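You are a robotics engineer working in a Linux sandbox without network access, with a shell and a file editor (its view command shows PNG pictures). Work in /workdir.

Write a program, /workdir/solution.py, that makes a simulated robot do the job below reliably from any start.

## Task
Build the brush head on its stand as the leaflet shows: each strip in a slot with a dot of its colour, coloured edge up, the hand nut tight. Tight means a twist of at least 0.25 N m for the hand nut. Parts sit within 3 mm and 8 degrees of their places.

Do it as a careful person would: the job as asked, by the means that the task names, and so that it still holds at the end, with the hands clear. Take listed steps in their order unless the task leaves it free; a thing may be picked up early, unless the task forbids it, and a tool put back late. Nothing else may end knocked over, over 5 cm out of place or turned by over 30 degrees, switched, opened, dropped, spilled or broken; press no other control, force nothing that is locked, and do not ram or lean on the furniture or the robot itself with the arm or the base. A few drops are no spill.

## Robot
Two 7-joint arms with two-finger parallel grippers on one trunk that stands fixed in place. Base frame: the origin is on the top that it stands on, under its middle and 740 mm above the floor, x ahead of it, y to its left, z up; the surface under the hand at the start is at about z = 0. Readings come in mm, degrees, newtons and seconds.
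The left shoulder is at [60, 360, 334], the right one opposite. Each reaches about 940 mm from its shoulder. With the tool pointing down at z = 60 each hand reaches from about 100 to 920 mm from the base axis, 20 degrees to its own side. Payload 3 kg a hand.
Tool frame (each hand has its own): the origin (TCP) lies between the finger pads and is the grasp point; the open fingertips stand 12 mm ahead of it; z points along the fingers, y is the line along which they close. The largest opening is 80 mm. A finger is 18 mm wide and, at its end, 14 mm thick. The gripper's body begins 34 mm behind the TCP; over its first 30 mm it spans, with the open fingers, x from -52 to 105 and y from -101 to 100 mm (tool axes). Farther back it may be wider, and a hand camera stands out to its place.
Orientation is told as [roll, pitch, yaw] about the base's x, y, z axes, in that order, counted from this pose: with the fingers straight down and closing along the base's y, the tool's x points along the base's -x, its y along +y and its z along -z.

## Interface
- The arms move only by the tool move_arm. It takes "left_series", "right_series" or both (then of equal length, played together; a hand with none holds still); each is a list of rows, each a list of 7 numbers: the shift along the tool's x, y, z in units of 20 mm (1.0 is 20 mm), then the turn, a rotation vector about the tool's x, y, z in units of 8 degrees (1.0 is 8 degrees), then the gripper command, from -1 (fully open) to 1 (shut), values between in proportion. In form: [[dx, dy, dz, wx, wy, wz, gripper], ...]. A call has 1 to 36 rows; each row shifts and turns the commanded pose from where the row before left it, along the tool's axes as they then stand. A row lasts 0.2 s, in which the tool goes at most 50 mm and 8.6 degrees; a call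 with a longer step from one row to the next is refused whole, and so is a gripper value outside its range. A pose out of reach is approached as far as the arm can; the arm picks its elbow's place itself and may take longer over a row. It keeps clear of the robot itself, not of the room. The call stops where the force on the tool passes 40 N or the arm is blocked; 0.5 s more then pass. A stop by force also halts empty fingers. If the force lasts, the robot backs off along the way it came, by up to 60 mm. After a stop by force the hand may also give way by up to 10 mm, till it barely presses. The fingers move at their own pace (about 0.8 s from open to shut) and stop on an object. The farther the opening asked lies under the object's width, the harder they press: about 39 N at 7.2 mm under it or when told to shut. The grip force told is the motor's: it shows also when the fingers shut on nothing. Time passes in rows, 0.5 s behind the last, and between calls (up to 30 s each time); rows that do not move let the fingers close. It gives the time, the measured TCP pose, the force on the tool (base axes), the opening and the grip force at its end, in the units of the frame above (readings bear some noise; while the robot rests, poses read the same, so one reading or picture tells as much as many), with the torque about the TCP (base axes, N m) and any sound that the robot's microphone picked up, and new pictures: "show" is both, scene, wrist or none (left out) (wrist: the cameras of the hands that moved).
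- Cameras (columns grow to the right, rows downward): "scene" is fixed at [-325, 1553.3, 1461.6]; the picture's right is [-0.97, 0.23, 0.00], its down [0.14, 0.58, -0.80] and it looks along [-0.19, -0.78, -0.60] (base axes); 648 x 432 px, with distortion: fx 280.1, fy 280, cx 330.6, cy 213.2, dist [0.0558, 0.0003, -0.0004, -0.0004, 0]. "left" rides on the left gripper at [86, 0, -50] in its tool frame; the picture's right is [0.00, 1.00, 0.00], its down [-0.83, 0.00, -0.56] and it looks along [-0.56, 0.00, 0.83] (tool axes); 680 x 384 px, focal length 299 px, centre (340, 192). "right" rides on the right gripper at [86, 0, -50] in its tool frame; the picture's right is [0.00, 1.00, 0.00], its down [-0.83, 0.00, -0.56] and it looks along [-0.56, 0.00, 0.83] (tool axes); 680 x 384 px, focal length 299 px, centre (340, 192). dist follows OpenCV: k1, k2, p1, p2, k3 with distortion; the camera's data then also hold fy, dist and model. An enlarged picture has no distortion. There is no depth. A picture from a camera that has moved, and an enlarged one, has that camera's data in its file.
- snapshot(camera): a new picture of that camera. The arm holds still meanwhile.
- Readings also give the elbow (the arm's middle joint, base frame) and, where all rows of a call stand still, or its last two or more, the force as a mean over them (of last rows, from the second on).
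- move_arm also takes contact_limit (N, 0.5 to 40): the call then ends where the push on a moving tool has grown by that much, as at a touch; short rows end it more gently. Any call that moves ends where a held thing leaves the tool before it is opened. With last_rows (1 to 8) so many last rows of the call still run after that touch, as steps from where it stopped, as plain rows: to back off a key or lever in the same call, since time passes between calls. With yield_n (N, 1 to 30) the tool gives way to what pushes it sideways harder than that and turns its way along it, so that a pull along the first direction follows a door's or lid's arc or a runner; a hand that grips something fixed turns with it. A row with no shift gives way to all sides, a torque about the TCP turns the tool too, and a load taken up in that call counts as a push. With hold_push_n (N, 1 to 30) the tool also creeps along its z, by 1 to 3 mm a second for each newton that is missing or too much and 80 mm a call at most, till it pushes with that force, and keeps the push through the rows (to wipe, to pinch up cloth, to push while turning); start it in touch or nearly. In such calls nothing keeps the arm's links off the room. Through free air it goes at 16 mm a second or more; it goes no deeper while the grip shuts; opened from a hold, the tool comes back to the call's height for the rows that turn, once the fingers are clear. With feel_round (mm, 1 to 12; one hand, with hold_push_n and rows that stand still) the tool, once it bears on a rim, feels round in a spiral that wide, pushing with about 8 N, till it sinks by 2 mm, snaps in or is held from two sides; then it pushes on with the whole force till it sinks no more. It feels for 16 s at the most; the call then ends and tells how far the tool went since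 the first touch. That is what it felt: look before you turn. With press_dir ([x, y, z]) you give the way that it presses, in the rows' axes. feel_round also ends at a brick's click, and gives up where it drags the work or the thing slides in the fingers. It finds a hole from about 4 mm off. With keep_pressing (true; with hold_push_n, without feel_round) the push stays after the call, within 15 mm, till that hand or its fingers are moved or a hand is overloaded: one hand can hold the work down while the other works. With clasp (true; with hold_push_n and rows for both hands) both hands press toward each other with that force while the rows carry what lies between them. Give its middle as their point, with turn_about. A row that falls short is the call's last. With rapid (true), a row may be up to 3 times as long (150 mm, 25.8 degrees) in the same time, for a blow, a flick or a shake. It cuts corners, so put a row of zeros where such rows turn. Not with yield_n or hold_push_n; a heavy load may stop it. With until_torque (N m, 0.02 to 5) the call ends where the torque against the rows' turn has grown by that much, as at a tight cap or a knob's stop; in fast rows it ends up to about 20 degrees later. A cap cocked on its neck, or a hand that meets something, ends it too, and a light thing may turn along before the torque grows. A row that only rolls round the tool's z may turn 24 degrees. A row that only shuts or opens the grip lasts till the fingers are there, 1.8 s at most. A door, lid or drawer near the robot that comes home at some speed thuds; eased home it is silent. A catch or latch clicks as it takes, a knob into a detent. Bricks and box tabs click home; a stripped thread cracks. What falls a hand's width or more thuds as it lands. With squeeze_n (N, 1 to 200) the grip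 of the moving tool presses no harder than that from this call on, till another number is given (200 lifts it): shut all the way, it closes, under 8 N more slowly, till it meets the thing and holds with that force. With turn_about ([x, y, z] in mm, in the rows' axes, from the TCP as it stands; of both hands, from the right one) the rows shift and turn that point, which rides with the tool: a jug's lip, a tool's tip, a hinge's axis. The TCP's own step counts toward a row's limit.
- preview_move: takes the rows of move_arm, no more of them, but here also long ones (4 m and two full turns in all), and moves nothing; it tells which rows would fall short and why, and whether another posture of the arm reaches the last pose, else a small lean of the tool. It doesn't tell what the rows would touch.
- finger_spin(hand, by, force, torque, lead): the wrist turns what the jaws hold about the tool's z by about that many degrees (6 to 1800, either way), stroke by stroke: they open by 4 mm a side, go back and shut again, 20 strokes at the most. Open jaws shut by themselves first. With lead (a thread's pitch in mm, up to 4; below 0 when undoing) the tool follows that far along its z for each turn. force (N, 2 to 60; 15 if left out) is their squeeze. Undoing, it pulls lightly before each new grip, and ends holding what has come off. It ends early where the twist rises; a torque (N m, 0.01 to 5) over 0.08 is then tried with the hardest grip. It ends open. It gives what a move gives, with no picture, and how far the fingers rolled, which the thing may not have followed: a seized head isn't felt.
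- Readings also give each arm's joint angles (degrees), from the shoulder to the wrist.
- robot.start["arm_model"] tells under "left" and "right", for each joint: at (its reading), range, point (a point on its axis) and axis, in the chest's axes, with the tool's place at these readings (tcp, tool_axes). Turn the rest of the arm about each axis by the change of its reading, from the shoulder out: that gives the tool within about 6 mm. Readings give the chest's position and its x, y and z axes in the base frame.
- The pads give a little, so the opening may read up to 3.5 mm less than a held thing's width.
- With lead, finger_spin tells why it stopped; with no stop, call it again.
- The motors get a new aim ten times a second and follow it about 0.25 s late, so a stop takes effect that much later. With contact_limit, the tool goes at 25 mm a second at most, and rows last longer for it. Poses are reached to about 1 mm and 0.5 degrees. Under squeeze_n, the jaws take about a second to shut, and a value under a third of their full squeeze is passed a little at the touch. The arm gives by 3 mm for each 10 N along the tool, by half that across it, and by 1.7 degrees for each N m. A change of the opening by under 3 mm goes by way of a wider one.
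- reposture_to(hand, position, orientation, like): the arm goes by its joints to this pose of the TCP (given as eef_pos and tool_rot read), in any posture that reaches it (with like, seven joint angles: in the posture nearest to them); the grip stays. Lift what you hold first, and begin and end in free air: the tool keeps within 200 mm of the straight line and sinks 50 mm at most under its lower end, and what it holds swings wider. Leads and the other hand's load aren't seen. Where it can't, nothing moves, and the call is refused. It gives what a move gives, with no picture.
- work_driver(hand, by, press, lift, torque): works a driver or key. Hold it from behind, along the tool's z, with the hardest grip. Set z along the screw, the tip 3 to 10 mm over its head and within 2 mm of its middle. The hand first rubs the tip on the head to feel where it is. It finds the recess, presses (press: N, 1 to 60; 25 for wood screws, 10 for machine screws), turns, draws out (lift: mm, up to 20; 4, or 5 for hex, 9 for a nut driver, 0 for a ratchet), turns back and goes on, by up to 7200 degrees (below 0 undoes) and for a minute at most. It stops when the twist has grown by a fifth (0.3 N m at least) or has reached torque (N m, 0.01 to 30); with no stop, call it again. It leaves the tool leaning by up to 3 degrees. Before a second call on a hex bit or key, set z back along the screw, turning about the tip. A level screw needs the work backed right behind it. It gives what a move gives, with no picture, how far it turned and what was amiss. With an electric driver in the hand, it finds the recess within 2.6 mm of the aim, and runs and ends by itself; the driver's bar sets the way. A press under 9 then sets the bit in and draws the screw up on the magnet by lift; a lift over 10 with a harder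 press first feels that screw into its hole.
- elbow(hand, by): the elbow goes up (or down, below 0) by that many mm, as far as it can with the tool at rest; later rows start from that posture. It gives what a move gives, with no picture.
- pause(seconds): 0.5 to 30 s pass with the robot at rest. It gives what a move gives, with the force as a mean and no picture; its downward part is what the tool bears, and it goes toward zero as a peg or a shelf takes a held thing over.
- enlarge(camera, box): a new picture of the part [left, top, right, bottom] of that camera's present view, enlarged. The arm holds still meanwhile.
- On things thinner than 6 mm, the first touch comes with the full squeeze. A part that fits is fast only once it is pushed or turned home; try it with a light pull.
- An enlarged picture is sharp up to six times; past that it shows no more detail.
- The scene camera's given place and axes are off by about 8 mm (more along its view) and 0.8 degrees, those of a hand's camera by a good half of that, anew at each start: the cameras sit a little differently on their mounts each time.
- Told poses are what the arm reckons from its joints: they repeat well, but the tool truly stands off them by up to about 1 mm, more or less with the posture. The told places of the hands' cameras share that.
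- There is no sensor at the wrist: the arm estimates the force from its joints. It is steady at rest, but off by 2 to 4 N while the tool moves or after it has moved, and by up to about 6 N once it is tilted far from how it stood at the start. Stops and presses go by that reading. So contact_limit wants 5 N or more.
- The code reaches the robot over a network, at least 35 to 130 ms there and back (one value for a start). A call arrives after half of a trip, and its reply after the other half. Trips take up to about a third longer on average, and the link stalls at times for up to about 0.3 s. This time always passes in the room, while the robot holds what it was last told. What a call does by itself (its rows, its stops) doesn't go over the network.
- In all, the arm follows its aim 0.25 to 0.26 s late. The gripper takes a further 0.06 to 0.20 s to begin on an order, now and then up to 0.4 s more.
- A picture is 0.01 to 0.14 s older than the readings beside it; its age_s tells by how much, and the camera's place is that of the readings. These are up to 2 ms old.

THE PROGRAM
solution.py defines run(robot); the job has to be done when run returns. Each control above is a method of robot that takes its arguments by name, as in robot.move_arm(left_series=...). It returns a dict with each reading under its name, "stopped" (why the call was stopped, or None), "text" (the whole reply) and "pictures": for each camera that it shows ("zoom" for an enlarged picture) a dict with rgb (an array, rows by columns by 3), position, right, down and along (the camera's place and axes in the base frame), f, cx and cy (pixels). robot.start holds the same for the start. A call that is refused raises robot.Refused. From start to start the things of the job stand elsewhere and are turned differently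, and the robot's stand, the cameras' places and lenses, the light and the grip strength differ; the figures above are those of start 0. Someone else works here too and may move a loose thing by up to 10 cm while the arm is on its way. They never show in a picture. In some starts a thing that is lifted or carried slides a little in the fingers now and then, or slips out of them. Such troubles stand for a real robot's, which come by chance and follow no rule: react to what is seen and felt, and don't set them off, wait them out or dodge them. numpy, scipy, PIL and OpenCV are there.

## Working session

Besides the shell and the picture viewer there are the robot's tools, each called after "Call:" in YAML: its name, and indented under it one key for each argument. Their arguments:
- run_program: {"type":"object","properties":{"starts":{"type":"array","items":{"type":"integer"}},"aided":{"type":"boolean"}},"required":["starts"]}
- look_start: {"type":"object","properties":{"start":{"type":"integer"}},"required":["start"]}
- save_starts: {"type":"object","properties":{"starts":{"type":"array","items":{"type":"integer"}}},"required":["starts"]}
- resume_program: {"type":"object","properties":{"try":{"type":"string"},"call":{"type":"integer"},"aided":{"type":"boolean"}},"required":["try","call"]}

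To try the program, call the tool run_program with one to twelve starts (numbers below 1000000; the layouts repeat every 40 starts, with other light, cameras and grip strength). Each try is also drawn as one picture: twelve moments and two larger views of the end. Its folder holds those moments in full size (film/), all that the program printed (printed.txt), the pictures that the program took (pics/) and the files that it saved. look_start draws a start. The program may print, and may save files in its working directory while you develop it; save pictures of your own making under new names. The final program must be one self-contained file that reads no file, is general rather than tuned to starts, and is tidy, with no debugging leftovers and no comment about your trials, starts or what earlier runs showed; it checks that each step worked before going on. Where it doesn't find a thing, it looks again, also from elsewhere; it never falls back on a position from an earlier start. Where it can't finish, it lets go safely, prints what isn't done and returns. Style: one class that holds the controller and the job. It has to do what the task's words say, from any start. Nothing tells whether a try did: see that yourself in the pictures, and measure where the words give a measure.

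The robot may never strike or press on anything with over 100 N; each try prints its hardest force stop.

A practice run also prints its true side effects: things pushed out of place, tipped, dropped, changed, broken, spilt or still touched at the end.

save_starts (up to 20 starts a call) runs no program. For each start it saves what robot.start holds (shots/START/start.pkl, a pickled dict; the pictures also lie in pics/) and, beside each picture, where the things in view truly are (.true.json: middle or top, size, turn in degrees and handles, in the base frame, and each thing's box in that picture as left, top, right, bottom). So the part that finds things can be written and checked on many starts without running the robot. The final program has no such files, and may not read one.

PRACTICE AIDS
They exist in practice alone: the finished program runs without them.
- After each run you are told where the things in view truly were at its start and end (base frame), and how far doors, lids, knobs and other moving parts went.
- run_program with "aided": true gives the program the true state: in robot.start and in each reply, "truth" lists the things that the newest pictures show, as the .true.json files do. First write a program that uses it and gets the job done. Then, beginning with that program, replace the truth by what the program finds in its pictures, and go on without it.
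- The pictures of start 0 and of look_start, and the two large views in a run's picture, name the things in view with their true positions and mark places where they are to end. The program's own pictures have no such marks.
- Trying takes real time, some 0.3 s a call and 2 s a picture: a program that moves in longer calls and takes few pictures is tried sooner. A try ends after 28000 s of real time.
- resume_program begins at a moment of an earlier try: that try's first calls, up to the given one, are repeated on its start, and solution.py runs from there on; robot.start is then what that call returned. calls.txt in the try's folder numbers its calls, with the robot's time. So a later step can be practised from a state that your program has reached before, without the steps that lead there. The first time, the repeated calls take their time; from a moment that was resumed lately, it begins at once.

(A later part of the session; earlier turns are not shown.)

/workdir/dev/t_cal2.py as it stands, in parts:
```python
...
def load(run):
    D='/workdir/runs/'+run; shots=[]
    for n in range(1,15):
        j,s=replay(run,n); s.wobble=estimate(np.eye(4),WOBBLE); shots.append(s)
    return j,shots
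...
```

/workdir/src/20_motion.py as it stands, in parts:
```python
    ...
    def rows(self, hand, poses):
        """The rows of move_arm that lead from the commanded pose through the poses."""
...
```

```bash
cd /workdir; python3 -c "
import pickle
r=pickle.load(open('/tmp/rows.pkl','rb'))
for x in sorted(r,key=lambda x:(int(x[1].split('_')[1])%40,x[1])): print(x[0],x[1].ljust(9),x[2])
"; ls runs/032_start1012; tail -30 runs/032_start1012/printed.txt | cut -c1-200
```

```text
151.0 020_0       140 t0 (+1,+0) 50   154 t0 (-1,+0) 62    90 t0 (+0,+1) 91  -146 t0 (-1,+0) 20   -66 t0 (+0,+0) 32   155 t0 (+0,+0) 42
151.0 025_80       -2 t0 (+0,+0) 50   -90 t0 (+1,+0) 62    90 t0 (+0,+0) 91  -105 t0 (+0,+0) 20   -38 t0 (+1,+0) 32    -5 t0 (+0,+0) 42
151.0 020_1                    -  -135 t0 (+0,+0) 62    90 t0 (+0,+0) 91   -72 t0 (+1,+0) 20    99 t0 (+0,+1) 32    99 t0 (+0,+0) 42
151.0 025_81     -103 t0 (+0,+0) 50    41 t0 (+0,+0) 62   179 t0 (+0,+0) 91    10 t0 (+0,+0) 20   -59 t0 (+0,+0) 32   120 t0 (+0,+0) 42
151.0 026_121     113 t0 (-1,+0) 50   -49 t0 (+0,+0) 62   -90 t0 (+0,+0) 91    27 t0 (+0,+1) 20   123 t0 (+0,+1) 32   -37 t0 (+0,+0) 42
151.0 025_82       33 t0 (+0,+1) 50  -164 t0 (+0,-1) 62    90 t0 (+0,+0) 91   -44 t0 (+0,-1) 20  -138 t180 (+0,+0) 32   -27 t0 (+0,+0) 42
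151.0 020_3        79 t0 (+1,+0) 50   -69 t0 (+0,+0) 62     1 t0 (+0,+0) 91   -26 t0 (+0,+1) 20    80 t0 (+1,+0) 32   118 t0 (+0,+0) 42
151.0 025_83       77 t0 (+1,+0) 50  -149 t0 (+0,+0) 62    90 t0 (+0,+0) 91   138 t0 (+0,+0) 20   141 t0 (+0,+0) 32  -178 t0 (+0,+0) 42
151.0 026_123      41 t0 (+0,+0) 50     0 t0 (+0,+1) 62    90 t0 (+0,+0) 91   -97 t0 (+0,+0) 20    74 t0 (+0,+0) 32    48 t0 (+0,+0) 42
151.0 020_4       -87 t0 (+0,+0) 50   131 t0 (+1,+0) 62   -89 t0 (+0,+0) 91   121 t0 (+1,+1) 20  -152 t0 (+1,+0) 32   178 t0 (+0,+0) 42
151.0 025_84      -73 t0 (+1,+0) 50    69 t0 (+0,+0) 62   180 t0 (+0,+0) 91     0 t0 (+0,+0) 20   -19 t0 (+0,+0) 32   120 t0 (+0,+0) 42
151.0 026_124    -101 t0 (+0,+0) 50  -114 t0 (+0,+1) 62  -180 t0 (+0,+0) 91    94 t0 (+0,-1) 20   156 t0 (+0,+0) 32   121 t0 (+0,+0) 42
151.0 022_6        21 t0 (+0,+1) 50   -63 t0 (-1,-1) 62     1 t0 (+0,+0) 91    31 t0 (-1,+1) 20   134 t0 (+0,+0) 32    87 t0 (+0,+0) 42
151.0 024_46        1 t0 (+0,+1) 50     9 t0 (-1,+0) 62     0 t0 (+0,+0) 91  -160 t0 (+0,+0) 20  -127 t0 (+0,+0) 32     2 t0 (+0,+0) 42
151.0 025_86        1 t0 (+0,+0) 50   -62 t0 (+1,+0) 62    90 t0 (+0,+0) 91   114 t0 (+0,+0) 20   -12 t0 (+0,-1) 32     1 t0 (+0,+0) 42
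151.0 022_7                    -   156 t0 (+1,+0) 62   -90 t0 (+0,+0) 91     1 t180 (-1,+0) 20   133 t0 (+0,+0) 32   -23 t0 (+0,+0) 42
152.0 025_87     -121 t0 (-1,+0) 50  -176 t0 (+0,+1) 62   -90 t0 (+0,+0) 91    88 t0 (+0,+0) 20   -36 t0 (+0,+0) 32  -121 t0 (+0,+0) 42
151.0 026_127    -165 t0 (+0,+1) 50    11 t0 (+1,+0) 62   -90 t0 (+0,+0) 91   175 t0 (+0,+0) 20    -4 t0 (+0,+1) 32  -120 t0 (+0,+0) 42
152.0 025_88       72 t0 (-1,+0) 50   -61 t0 (+0,+1) 62    90 t0 (+0,+0) 91    42 t0 (+0,+1) 20  -155 t0 (-1,+0) 32   -26 t0 (+0,+0) 42
151.0 026_128     -11 t0 (+1,+0) 50     3 t0 (+1,+0) 62    90 t0 (+0,+0) 91   122 t0 (+1,+1) 20    98 t0 (-1,+0) 32   125 t0 (+0,+0) 42
151.0 020_9                    -    28 t0 (+1,+0) 62   180 t0 (+0,+0) 91  -120 t0 (+0,+0) 20    -8 t180 (+0,+0) 32   -97 t0 (+0,+0) 42
151.0 025_89       45 t0 (+0,+1) 50    60 t0 (+0,+1) 62  -180 t0 (+0,+0) 91    58 t0 (+1,+0) 20   153 t0 (+1,+0) 32   -57 t0 (+0,+0) 42
151.0 024_11      -43 t0 (-1,+0) 50   118 t0 (+0,-1) 62   180 t0 (+0,+0) 91   131 t0 (+0,+0) 20    -3 t0 (+0,+0) 32   118 t0 (+0,+0) 42
151.0 024_51     -153 t0 (-1,+1) 50    97 t0 (-1,+1) 62  -179 t0 (+0,+0) 91  -124 t0 (+0,+0) 20   -65 t0 (+0,+0) 32   -52 t0 (-1,+0) 42
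151.0 020_13     -134 t0 (+0,-1) 50    74 t0 (+0,+0) 62  -179 t0 (+0,+0) 91     9 t0 (+0,+0) 20    37 t0 (+1,+0) 32   145 t0 (+1,+0) 42
151.0 022_15      -65 t0 (+0,+0) 50  -102 t0 (+0,-1) 62    91 t0 (+0,+0) 91    -4 t0 (+0,+0) 20    69 t0 (+1,+0) 32     4 t0 (+0,+0) 42
151.0 023_17     -155 t0 (+0,+0) 50    95 t0 (+0,-1) 62    90 t0 (+0,+0) 91  -112 t0 (+1,+0) 20  -143 t0 (+0,+0) 32   113 t0 (+0,+0) 42
151.0 023_19      124 t0 (+0,+1) 50   -69 t0 (+0,+0) 62   -90 t0 (+0,+0) 91   -68 t0 (+0,+0) 20   137 t0 (-1,+1) 32   -33 t0 (-1,+0) 42
151.0 024_19      -30 t0 (+0,+1) 50    22 t0 (+0,+0) 62     0 t0 (+0,+0) 91  -149 t0 (+0,+0) 20   109 t0 (+1,+0) 32   -85 t0 (-1,+0) 42
151.0 026_139     -60 t0 (+0,-1) 50  -178 t0 (+0,+0) 62   -90 t0 (+0,+0) 91   -41 t0 (+0,-1) 20   -68 t0 (+0,+1) 32   -86 t0 (+0,+0) 42
151.0 023_20       72 t0 (+0,+0) 50   -54 t0 (+0,+0) 62    90 t0 (+0,+0) 91  -134 t0 (-1,+0) 20    78 t0 (+0,+0) 32   153 t0 (+0,+0) 42
152.0 023_21      -44 t0 (+0,-1) 50  -130 t0 (+0,-1) 62  -179 t0 (+0,+0) 91  -171 t0 (+0,-1) 20  -162 t0 (+0,+0) 32   -33 t0 (+0,+0) 42
151.0 024_24     -171 t0 (+0,+0) 50  -140 t0 (-1,+0) 62   178 t0 (+0,+0) 91   -90 t0 (+0,+0) 20   -30 t0 (+0,+0) 32   152 t0 (+0,+0) 42
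151.0 025_64        4 t0 (+0,-1) 50  -134 t0 (-1,+0) 62    90 t0 (+0,+0) 91    29 t0 (-1,+0) 20  -111 t0 (-1,+0) 32   -28 t0 (+0,+0) 42
151.0 023_25      112 t0 (+0,+0) 50    19 t0 (+0,+0) 62     0 t0 (+0,+0) 91    48 t0 (+0,+0) 20    31 t0 (+0,+0) 32   117 t0 (-1,+0) 42
152.0 023_29       79 t0 (+0,+0) 50  -111 t0 (+0,+1) 62     0 t0 (+0,+0) 91   -58 t0 (+0,+1) 20   -56 t0 (+0,+0) 32     1 t0 (+0,+1) 42
151.0 024_29       90 t0 (+0,-1) 50  -146 t0 (+1,+0) 62   -91 t0 (+0,+0) 91  -153 t0 (+1,+0) 20     7 t0 (+0,+1) 32   -54 t0 (+0,+0) 42
151.0 024_30       10 t0 (+0,+1) 50    -2 t0 (-1,+0) 62    90 t0 (+0,+0) 91    70 t0 (+0,+0) 20   -99 t0 (+0,+0) 32   140 t0 (+0,+0) 42
152.0 026_150    -168 t0 (+0,+1) 50   -47 t0 (+1,+0) 62    90 t0 (+0,+0) 91    75 t0 (+0,+1) 20    -7 t0 (+0,+1) 32   110 t0 (+0,+1) 42
151.0 023_31       23 t0 (-1,+1) 50    78 t0 (-1,+0) 62   -90 t0 (+0,+0) 91    76 t0 (+0,+1) 20   126 t0 (+0,+0) 32    33 t0 (+0,+0) 42
151.0 020_32      114 t0 (+0,+0) 50  -164 t0 (+1,+0) 62     1 t0 (+0,+0) 91  -145 t0 (+0,+0) 20   -50 t0 (+0,+0) 32   124 t0 (+0,+0) 42
151.0 023_33     -143 t0 (+0,-1) 50  -126 t0 (+0,+0) 62   180 t0 (+0,+0) 91   178 t0 (+1,+0) 20  -174 t0 (+0,+0) 32   -60 t0 (+0,+0) 42
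151.0 024_33        6 t0 (+0,+0) 50   126 t0 (+0,+0) 62   179 t0 (+0,+0) 91    53 t0 (-1,+0) 20   -42 t0 (+0,-1) 32    21 t0 (+0,+1) 42
151.0 023_34      124 t0 (+0,-1) 50  -121 t0 (+0,+0) 62   -91 t0 (+0,+0) 91  -170 t0 (+0,+0) 20   -97 t0 (+0,+0) 32   -28 t0 (+0,+0) 42
151.0 024_36       88 t0 (+0,+0) 50    -8 t0 (+1,+0) 62     0 t0 (+0,+0) 91  -135 t0 (+0,-1) 20  -110 t0 (+0,+1) 32    93 t0 (+0,+0) 42
152.0 026_156     109 t0 (+0,+1) 50    21 t0 (+0,+1) 62    90 t0 (+0,+0) 91     6 t0 (+0,+1) 20   124 t0 (+0,+1) 32   119 t0 (+0,+1) 42
152.0 024_37       31 t0 (+0,+0) 50   151 t0 (-1,+0) 62    90 t0 (+0,+0) 91   136 t0 (+0,+0) 20   -71 t0 (+0,+0) 32   -35 t0 (+0,+0) 42
151.0 022_39     -103 t0 (+0,+0) 50  -178 t0 (+0,+0) 62   -90 t0 (+0,+0) 91   151 t0 (+0,+0) 20    24 t0 (+0,+0) 32  -180 t0 (+0,+0) 42
151.0 024_79     -124 t0 (+0,+0) 50  -148 t0 (+0,+0) 62   -91 t0 (+0,+0) 91   -38 t0 (+0,+1) 20    -5 t0 (-1,+0) 32   168 t0 (+0,+0) 42
calls.txt
film
film.png
fits.pkl
log.txt
pics
printed.txt
s001.pkl
s002.pkl
s003.pkl
s004.pkl
s005.pkl
s006.pkl
s007.pkl
s008.pkl
s009.pkl
s010.pkl
s011.pkl
s012.pkl
s013.pkl
s014.pkl
s015.pkl
s016.pkl
s017.pkl
s018.pkl
s019.pkl
s020.pkl
s021.pkl
s022.pkl
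s023.pkl
s024.pkl
s025.pkl
s026.pkl
s027.pkl
s028.pkl
s029.pkl
s030.pkl
s031.pkl
s032.pkl
s033.pkl
s034.pkl
s035.pkl
s036.pkl
s037.pkl
s038.pkl
s039.pkl
s040.pkl
s041.pkl
s042.pkl
s043.pkl
s044.pkl
s045.pkl
s046.pkl
s047.pkl
s048.pkl
s049.pkl
s050.pkl
s051.pkl
s052.pkl
s053.pkl
s054.pkl
s055.pkl
s056.pkl
s057.pkl
s058.pkl
s059.pkl
s060.pkl
s061.pkl
s062.pkl
s063.pkl
s064.pkl
s065.pkl
s066.pkl
s067.pkl
s068.pkl
s069.pkl
s070.pkl
s071.pkl
s072.pkl
s073.pkl
s074.pkl
s075.pkl
s076.pkl
s077.pkl
s078.pkl
s079.pkl
s080.pkl
s081.pkl
s082.pkl
s083.pkl
s084.pkl
s085.pkl
s086.pkl
s087.pkl
s088.pkl
s089.pkl
s090.pkl
s091.pkl
s092.pkl
s093.pkl
s094.pkl
s095.pkl
s096.pkl
s097.pkl
s098.pkl
s099.pkl
s100.pkl
s101.pkl
s102.pkl
s103.pkl
s104.pkl
s105.pkl
s106.pkl
s107.pkl
s108.pkl
s109.pkl
s110.pkl
s111.pkl
s112.pkl
s113.pkl
solution.py
start.pkl
The brush head is built; its nut stands fast at a twist of 0.71 N m.
t=986 calls=665 shots=113 cpu=48
```

```bash
cd /workdir; for r in runs/027* runs/028* runs/029* runs/030* runs/031* runs/033* runs/034* runs/035* runs/036* runs/037* runs/038*; do echo "== $r"; cut -c1-900 $r/printed.txt | head -40; done | head -c 22000
```

```text
== runs/027_start156
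{'name': 'hand nut', 'centre': [365.0, 95.0, 152.0], 'size': [40.0, 38.0, 16.0], 'yaw': 174.0, 'tilt': 0, 'foot_top_z': [144.0, 160.0]} [365.4, 95.5, 159.5] the twist at the wrist rose to the torque asked for
zero 0.11 j7 -115.1 grip 41.5 38.6 [174.0, 119.0, 109.0, 90.0, -90.0]
-0.0:-0:-0.13 -0.6:-1:-0.10 -1.3:-2:-0.12 -2.1:-3:-0.11 -2.9:-3:0.01 -3.5:-4:0.01 | open 38.6 [178.0, 119.0, 109.0, 90.0, -90.0]
-5.5:-6:-0.04 -7.4:-8:-0.03 -9.4:-10:-0.08 -11.5:-12:-0.10 -13.6:-14:-0.12 -15.6:-16:-0.10 -17.6:-19:-0.13 -19.8:-21:-0.07 -21.8:-23:-0.09 -23.7:-25:-0.12 | open 38.6 [-161.0, 120.0, 109.0, 91.0, -90.0]
-22.7:-24:0.03 -20.6:-22:0.04 -18.8:-20:0.08 -16.7:-18:0.10 -14.9:-16:0.14 -12.6:-16:0.08 -10.8:-16:-0.01 -8.8:-16:0.06 -6.9:-14:0.08 -4.9:-12:0.14 -3.0:-10:0.16 | open 37.7 [-176.0, 119.0, 109.0, 90.0, -90.0]
-2.1:-9:0.18 -1.0:-8:0.10 -0.1:-8:0.17 0.8:-7:0.12 1.8:-6:0.18 2.8:-5:0.12 4.0:-4:0.13 4.7:-3:0.18 5.9:-2:0.23 | open 37.7 [176.0, 118.0, 108.0, 90.0, -90.0]
6.4:-3:-0.06 5.5:-4:-0.15 4.6:-5:-0.11 3.6:-6:-0.05 2.6:-7:-0.04 1.5:-8:-0.06 0.5:-9:-0.00 -0.5:-10:-0.07 -1.6:-11:-0.06 -2.5:-12:-0.03 -3.7:-13:-0.08 -4.7:-14:-0.09 | open 37.7 [-172.0, 119.0, 109.0, 90.0, -90.0]
-6.8:-16:-0.12 -8.8:-18:-0.08 -10.7:-20:-0.06 -12.7:-22:-0.07 -14.8:-24:-0.08 -16.7:-26:-0.04 -19.0:-28:-0.09 -21.0:-30:-0.11 | open 37.7 [-156.0, 119.0, 109.0, 90.0, -90.0]
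== runs/028_start156
[174, 119, 124, 90, -90] -0.06000000000000001
w38.6 2.4:1:0.19:38.4 5.7:1:0.12:38.2 8.6:1:0.23:37.7 11.0:3:0.44:37.7 13.8:5:0.47:37.7 [168, 118, 124, 90, -90]
w38.6 2.5:-0:0.39:38.4 5.8:-0:0.23:37.9 8.1:-0:0.47:37.7 10.4:2:0.57:37.7 13.5:5:0.50:37.7 [163, 118, 123, 89, -91]
w38.6 2.5:-0:0.26:38.4 5.8:-0:0.11:37.9 8.2:-0:0.40:37.7 10.3:1:0.49:37.7 13.2:4:0.51:37.7 [159, 118, 123, 89, -91]
w38.6 2.5:-0:0.16:38.4 5.7:1:0.03:37.9 8.2:1:0.40:37.7 10.2:1:0.58:37.7 13.1:3:0.60:37.7 [155, 117, 123, 89, -91]
w38.6 2.3:-0:0.21:38.4 5.6:-0:0.05:37.9 7.7:-0:0.41:37.7 9.8:1:0.70:37.7 12.7:3:0.71:37.7 [152, 117, 122, 88, -91]
w38.6 -0.0:-0:-0.19:38.6 -0.8:-0:-0.07:38.6 -1.6:-1:-0.25:38.6 -2.7:-2:-0.13:38.6 -3.5:-3:-0.27:38.6 -4.6:-4:-0.24:38.6 -5.7:-5:-0.12:38.9 -6.6:-5:-0.21:38.9 -9.2:-8:-0.27:38.9 -12.3:-11:-0.19:38.9 -15.7:-14:-0.11:38.9 -18.7:-17:-0.09:38.9 -21.7:-20:-0.05:38.9 -25.0:-23:-0.03:38.9 [176, 118, 123, 89, -91]
== runs/029_start139
[102, -78, -61, -90, -90] [  24.9   -0.7   21.   149.1    0.5   31.4 -105.5] [365.3  45.3 159.9]
zero 0.14200000000000004
w39.1 2.5:-0:0.07:39.1 5.6:-0:-0.03:38.8 8.5:-0:-0.12:38.4 11.9:-0:-0.08:37.7 13.8:-0:0.26:37.7 16.9:2:0.31:37.7 19.9:3:0.20:38.1 23.1:4:0.28:38.4 26.0:4:0.25:38.8 29.1:5:0.24:39.1 32.2:5:0.22:39.4 35.5:5:0.08:39.4 38.1:5:0.05:39.4 41.4:6:0.16:39.4 44.7:6:0.08:39.1 47.4:6:0.16:38.8 50.5:6:0.07:38.4 53.9:5:0.06:37.7 56.0:6:0.24:37.7 59.0:6:0.28:38.1 61.7:7:0.38:38.4 64.9:7:0.38:38.8 68.0:8:0.45:39.1 71.0:8:0.42:39.4 74.1:8:0.33:39.4 77.4:8:0.26:39.4 80.5:8:0.10:39.4 83.4:8:0.13:39.1 [94, -79, -61, -91, -91]
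zero 0.101
w38.4 2.2:-0:0.43:38.8 5.1:1:0.36:38.8 8.3:1:0.35:39.1 11.3:1:0.21:39.4 14.5:2:0.29:39.4 17.5:2:0.22:39.4 20.4:2:0.15:39.1 23.4:2:0.14:38.8 26.8:2:0.02:38.4 29.7:2:-0.05:38.1 32.3:2:0.27:37.7 34.9:2:0.34:37.7 37.9:2:0.39:38.4 41.0:3:0.36:38.8 44.4:3:0.27:39.1 47.2:3:0.32:39.1 50.4:4:0.28:39.4 53.6:4:0.15:39.4 [90, -80, -62, -92, -92]
== runs/030_start139
left ([102, -78, -53, -90, -90], [365.0, 45.0, 152.0]) [  24.9   -0.7   21.   149.1    0.5   31.4 -105.5] [365.3  45.3 159.9]
0.30:37.7 0.34:37.7 0.17:38.1 0.11:38.8 0.16:38.8 0.18:39.4 0.29:39.4 0.20:39.4 0.14:39.4 0.13:39.4 0.14:39.1 0.01:38.8 -0.07:38.4 0.01:37.7 0.25:37.7 0.26:38.4 0.21:38.8 0.30:39.1 0.26:39.4 0.25:39.4 0.12:39.4 0.14:39.4 0.08:39.4 0.11:39.1 -0.03:38.8 0.05:38.1 0.34:37.7 0.42:38.1 0.35:38.4 0.30:38.8 
 slid True ([93, -79, -54, -91, -91], [365.0, 45.0, 152.0]) -193.2 [-0.1, -3.6, 3.2]
-0.05:38.8 -0.04:38.1 0.24:37.7 0.37:38.1 0.36:38.4 0.30:38.8 0.23:39.1 0.26:39.4 0.26:39.4 -0.02:39.4 0.05:39.4 -0.04:39.1 -0.08:38.8 -0.08:38.4 -0.04:37.7 0.35:37.7 0.31:38.4 0.26:38.8 0.23:39.1 0.24:39.4 0.09:39.4 0.12:39.4 0.04:39.4 -0.12:39.1 -0.17:38.8 -0.27:38.4 -0.30:38.1 0.13:37.7 0.01:38.1 0.04:38.8 
 slid True ([90, -80, -55, -92, -92], [365.0, 45.0, 152.0]) -194.1 [0.8, -2.8, 2.8]
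-0.17:39.1 -0.20:38.8 -0.12:38.1 0.14:37.7 0.29:38.1 0.19:38.4 0.04:38.8 0.11:39.1 0.12:39.4 0.16:39.4 0.12:39.4 0.03:39.4 -0.07:39.1 -0.04:38.8 -0.04:38.4 -0.03:37.7 0.24:37.7 0.26:38.4 0.20:38.8 0.17:39.1 0.07:39.4 0.09:39.4 0.03:39.4 -0.05:39.4 -0.15:39.4 -0.09:39.1 -0.06:38.8 -0.17:38.1 0.30:37.7 0.41:38.1 
 slid True ([87, -81, -56, -93, -92], [365.0, 46.0, 152.0]) -193.9 [-0.4, -0.7, 2.7]
True 0.41750000000000004
== runs/031_start139
[102, -78, -53, -90, -90] [  24.9   -0.7   21.   149.1    0.5   31.4 -105.5] [365.3  45.3 159.9]
8 12 None [98, -78, -53, -90, -90] 38.1 21.2 [366.1  45.7 156.9] [0.9, -1.5, 2.3]
8 12 None [97, -78, -54, -90, -91] 38.4 19.7 [365.7  45.7 157. ] [-0.1, -2.5, 0.9]
8 12 None [97, -78, -54, -91, -91] 38.4 21.0 [365.8  45.7 157. ] [-0.6, -5.2, 1.2]
23.5 4 None [92, -79, -54, -91, -91] 39.1 20.3 [365.7  45.9 156.7] [-2.0, 1.2, 0.6]
23.5 4 None [86, -79, -55, -92, -92] 39.4 21.1 [365.4  46.  156.9] [-1.3, -2.2, 1.1]
23.5 4 None [83, -80, -55, -92, -92] 39.4 20.5 [365.7  46.3 157.4] [-3.0, 1.7, 2.5]
1 36 None [82, -80, -56, -92, -92] 39.4 21.0 [365.5  46.2 156.8] [-0.7, -2.0, 2.5]
1 36 None [82, -80, -56, -92, -93] 39.4 21.1 [366.   46.1 156.7] [0.3, -1.8, 1.1]
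3 30 None [82, -80, -56, -92, -93] 39.4 21.5 [365.4  45.8 156.7] [-0.8, -2.3, 2.0]
3 30 None [81, -80, -56, -93, -93] 39.4 20.9 [365.9  46.  156.7] [-1.3, -1.1, 3.6]
== runs/033_start121
left [-5, -43, 118, -93, -90] [151, 141] [  34.1   -6.     7.2  156.     2.7   29.2 -146.5] [364.1  95.3 159.4]
grip 43.2 38.6 -137.2
1(w1,h0):0.00 1(w1,h0):-0.14 2(w1,h0):-0.05 3(w2,h1):0.54 [-8, -45, 117, -94, -90] [151, 141] 37.5
-2(w-1,h-1):-0.16 -5(w-3,h-2):-0.13 -8(w-4,h-2):-0.21 -11(w-5,h-3):-0.15 -14(w-6,h-3):-0.33 -17(w-7,h-4):-0.17 -23(w-8,h-4):-0.20 -29(w-9,h-5):-0.14 -35(w-10,h-5):-0.17 -41(w-11,h-6):-0.16 -47(w-11,h-6):-0.22 -53(w-12,h-6):-0.09 -65(w-13,h-7):-0.09 -77(w-14,h-7):-0.15 -89(w-14,h-7):-0.24 -101(w-15,h-7):-0.13 -113(w-15,h-7):-0.22 -125(w-16,h-8):-0.14 -137(w-16,h-8):-0.23 -149(w-17,h-8):-0.18 -161(w-17,h-8):-0.19 -173(w-17,h-8):-0.17 -185(w-17,h-8):-0.02 -197(w-17,h-8):-0.19 [-171, -28, 129, -86, -90] [152, 142] 37.5
12(w0,h0):0.05 24(w0,h0):-0.23 36(w0,h0):-0.13 48(w0,h0):-0.25 60(w1,h1):-0.08 72(w1,h1):-0.11 84(w2,h1):-0.01 96(w2,h1):-0.13 108(w3,h2):-0.08 120(w4,h2):-0.11 126(w5,h2):-0.10 132(w5,h3):-0.05 138(w6,h3):-0.14 144(w7,h4):-0.09 150(w8,h4):0.01 156(w8,h4):-0.04 162(w9,h5):-0.05 168(w10,h5):-0.10 171(w11,h6):-0.11 174(w12,h6):0.07 177(w13,h7):-0.02 180(w14,h7):-0.13 183(w15,h8):-0.01 186(w16,h8):-0.08 189(w17,h8):-0.07 191(w18,h8):0.10 195(w19,h7):0.04 198(w20,h7):-0.02 200(w21,h7):0.05 202(w22,h8):0.65 202(w22,h8):0.73 202(w22,h8):0.86 [-13, -50, 114, -95, -91] [151, 141] 38.3
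== runs/034_start156
left (array([-76., 119.,  90., -90.]), 152, [365.0, 95.0], 0) [  36.3   -5.4    4.8  155.4    0.9   30.2 -191.8] [364.9  95.7 158.1]

[grip 42 38.9] 24(0,0)z152:0.08 31(0,0):0.01 38(0,0):0.05 45(0,0):0.01 52(0,0):0.11 59(0,0):0.10 66(0,0):0.13 73(0,0):0.26 80(0,0):0.15 87(0,0):0.25 94(0,0):0.23 100(0,0):0.21 107(0,0):0.44 110(0,0):0.49 113(1,0):0.56 116(1,0):0.56 118(1,0):0.47 119(1,1):0.48 120(0,0):0.49 (array([164., 118.,  89., -91.]), 152, [365.0, 95.0], 0)

[grip 42 37.7] 119(1,1):-0.16 117(1,1):-0.22 115(1,0):-0.18 113(1,0):-0.16 111(1,0):0.02 109(1,0):-0.12 107(0,0):-0.14 105(0,0):-0.09 99(0,0):-0.03 93(0,0):-0.05 87(0,0):0.09 81(0,0):0.05 61(0,0):0.08 41(0,0):0.13 21(0,0):0.11 1(0,0):0.11 -19(0,0):0.04 -39(0,0):0.10 -59(0,0):0.11 -79(0,0):0.20 
[grip 43 38.4] -73(0,0):0.11 -65(0,0):0.03 -59(0,0):-0.02 -52(0,0):-0.02 -45(0,0):0.10 -38(0,0):0.13 -31(0,0):0.04 -23(0,0):0.03 -17(0,0):0.07 -10(0,0):0.08 -3(0,0):0.14 4(0,0):0.04 11(0,0):0.10 18(0,0):0.16 25(0,0):0.15 32(0,0):0.12 39(0,0):0.07 46(0,0):0.07 53(0,0):0.10 60(0,0):0.17 67(0,0):0.24 74(0,0):0.15 81(0,0):0.17 88(0,0):0.26 95(0,0):0.19 96(0,0):0.22 102(1,0):0.31 109(1,0):0.27 116(1,0):0.37 119(1,0):0.33 121(1,1):0.44 124(0,0):0.68 126(0,0):0.72 129(0,0):0.67 131(1,0):0.58 (array([153., 117.,  89., -91.]), 152, [364.0, 96.0], 0)
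== runs/035_start121
left (array([-157.,  -37.,  -90.,  -90.]), 152, [365.0, 95.0], 0) [  37.6   -5.9    3.5  155.6    1.4   29.8 -190. ] [365.3  94.9 160.5]

[grip 44 37.5] 24(0,0)z152:-0.23 31(0,0):-0.14 38(0,0):-0.18 45(0,0):-0.16 52(0,0):-0.24 59(0,0):-0.16 66(0,0):-0.24 73(0,0):-0.14 80(0,0):-0.17 87(1,1):-0.09 94(1,1):-0.17 101(1,1):-0.09 108(2,1):-0.09 115(2,1):-0.09 122(3,2):-0.12 129(3,2):-0.17 136(4,2)z151:-0.12 143(4,2):-0.08 150(5,2):-0.02 157(6,3):-0.14 164(6,3):-0.12 171(7,3):-0.02 178(8,3):-0.03 185(9,4):-0.07 192(10,4):0.04 199(11,4):-0.03 206(12,4):0.09 
[grip 44 38.6] 206(12,4):-0.00 212(13,4):0.40 212(12,3):0.91 (array([ -9., -50., -94., -91.]), 151, [366.0, 95.0], 0)

[grip 44 37.5] 210(11,3):-0.20 208(11,3):-0.22 206(10,3):-0.18 204(9,2):-0.13 202(8,2):-0.24 200(7,1):-0.18 198(6,1):0.00 196(5,0):-0.16 190(4,0):-0.10 184(3,-1):-0.23 178(2,-1):-0.21 172(1,-2):-0.24 152(0,-2):-0.19 132(-1,-3)z152:-0.07 112(-2,-3):-0.24 92(-3,-3):-0.08 72(-3,-3):-0.08 52(-4,-4):-0.12 32(-4,-4):-0.14 12(-4,-4):-0.21 
[grip 44 38.6] 19(-4,-4):-0.22 26(-4,-4):-0.21 33(-4,-4):-0.24 40(-4,-4):-0.01 47(-4,-4):-0.27 54(-4,-4):-0.21 61(-4,-3):-0.22 68(-3,-3):-0.22 75(-3,-3):-0.19 82(-3,-3):-0.09 89(-3,-3):-0.14 95(-2,-3):-0.23 103(-2,-3):-0.12 110(-2,-2):-0.18 116(-1,-2):-0.11 123(-1,-2):-0.13 131(0,-2):-0.15 137(1,-1)z151:-0.10 144(1,-1):-0.12 151(2,-1):-0.12 158(3,0):-0.21 165(3,0):-0.15 172(4,0):0.01 179(5,1):-0.14 181(6,1):-0.22 187(5,1):-0.03 194(7,1):0.04 200(8,2):-0.09 207(9,2):0.07 212(10,3):0.72 212(10,3):0.96 (array([ -9., -48., -94., -91.]), 151, [365.0, 95.0], 0)
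== runs/036_start156
left {'nut': (128, [365, 95, 160], 0), 'was': (119, [365, 96, 142], 0), 'rin': (109, [365, 96, 50], 0), 'hub': (90, [365, 95, 91], 0), 'sta': (-90, [365, 95, 85], 0)} [364.5  95.8 168.6] [-1.6, 1.1, 0.8]
lifted stopped in row 3 (left hand): the force on the tool changed by as much as was asked; the commanded pose now lies on the row's line, as far along as the tool got [364.5  95.8 168.6]
{'nut': (150, [337, 162, 160], 0), 'was': (132, [338, 163, 142], 0), 'rin': (106, [338, 163, 50], 0), 'hub': (87, [337, 162, 91], 0), 'sta': (-93, [338, 163, 85], 0)}
grip 0.0 [364.   95.7 152.6]
5 0.08 (132, [338, 163, 142], 0) 87
5 0.08 (132, [338, 163, 142], 0) 87
10 0.10 (132, [338, 163, 142], 0) 87
-10 0.11 (132, [338, 163, 142], 0) 87
-10 0.11 (132, [338, 163, 142], 0) 87
-10 0.07 (132, [338, 163, 142], 0) 87
[-1.6, 0.8, 0.2] None (132, [338, 163, 142], 0)
[-1.1, 0.4, -0.4] None (132, [338, 163, 142], 0)
[-1.7, -0.3, 0.3] None (132, [338, 163, 142], 0)
[-0.9, 0.0, -1.2] None (132, [338, 163, 142], 0)
== runs/037_start156
it has come off its thread and is still held (-62, [365, 95, 166], 1) [364.6  95.1 174.6]
{'was': (120, [365, 95, 142], 0), 'rin': (125, [365, 96, 132], 0), 'hub': (91, [365, 96, 91], 0), 'sta': (-89, [365, 95, 85], 0)}
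grip 28.3 [364.2  94.7 152.8]
5 0.01 (115, [365, 96, 142], 0) 91
5 0.03 (110, [365, 96, 142], 0) 91
-10 0.12 (120, [365, 96, 142], 0) 91
-10 0.06 (130, [365, 96, 142], 0) 91
[-0.7, 0.0, 0.3] None (130, [365, 96, 143], 0)
[-1.0, 0.3, -0.2] None (130, [365, 96, 145], 0)
[-2.2, 0.9, -1.2] None (130, [365, 96, 146], 0)
flange 55.0
2 0.07 [22, 5] 91.0
2 0.08 [22, 3] 91.0
2 0.08 [22, 1] 91.0
-4 0.08 [22, 5] 91.0
-4 0.05 [22, 9] 91.0
-4 0.03 [22, 13] 91.0
== runs/038_start156

catch 0 0 caught (array([-62., 120.,  91., -89.]), 160, 0) [364.8  95.3 169. ] 2010:0.06 2030:0.06 2050:0.09 2070:0.14 2090:0.18 2110:0.32 2129:0.57 (array([-31., 120.,  90., -89.]), 152, 0) drag [ 0. -1.  0.]

catch 0 0 caught (array([148., 120.,  90., -89.]), 160, 0) [365.   95.8 168.7] 2010:0.06 2030:0.04 2050:0.10 2070:0.05 2090:0.27 2110:0.31 2127:0.54 (array([-179.,  119.,   90.,  -90.]), 152, 0) drag [-1.  0. -1.]

catch 0.9 0 caught (array([-32., 119.,  90., -90.]), 160, 0) [364.9  95.2 168.9] 2011:0.02 2031:0.11 2051:0.10 2071:0.10 2091:0.17 2110:0.33 2126:0.53 (array([  2., 119.,  90., -90.]), 152, 0) drag [0. 0. 0.]

catch 0 -0.9 caught (array([148., 119.,  90., -90.]), 160, 0) [365.   95.3 168.5] 2011:0.11 2031:0.09 2051:0.04 2071:0.02 2091:0.23 2111:0.43 (array([-163.,  119.,   90.,  -90.]), 152, 0) drag [0. 0. 0.]

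catch -0.9 0 caught (array([  8., 119.,  90., -90.]), 160, 0) [365.   95.  169.1] 2010:0.08 2030:0.09 2050:0.11 2070:0.16 2090:0.22 2110:0.45 (array([ 58., 118.,  90., -90.]), 152, 0) drag [-1.  0.  0.]
```

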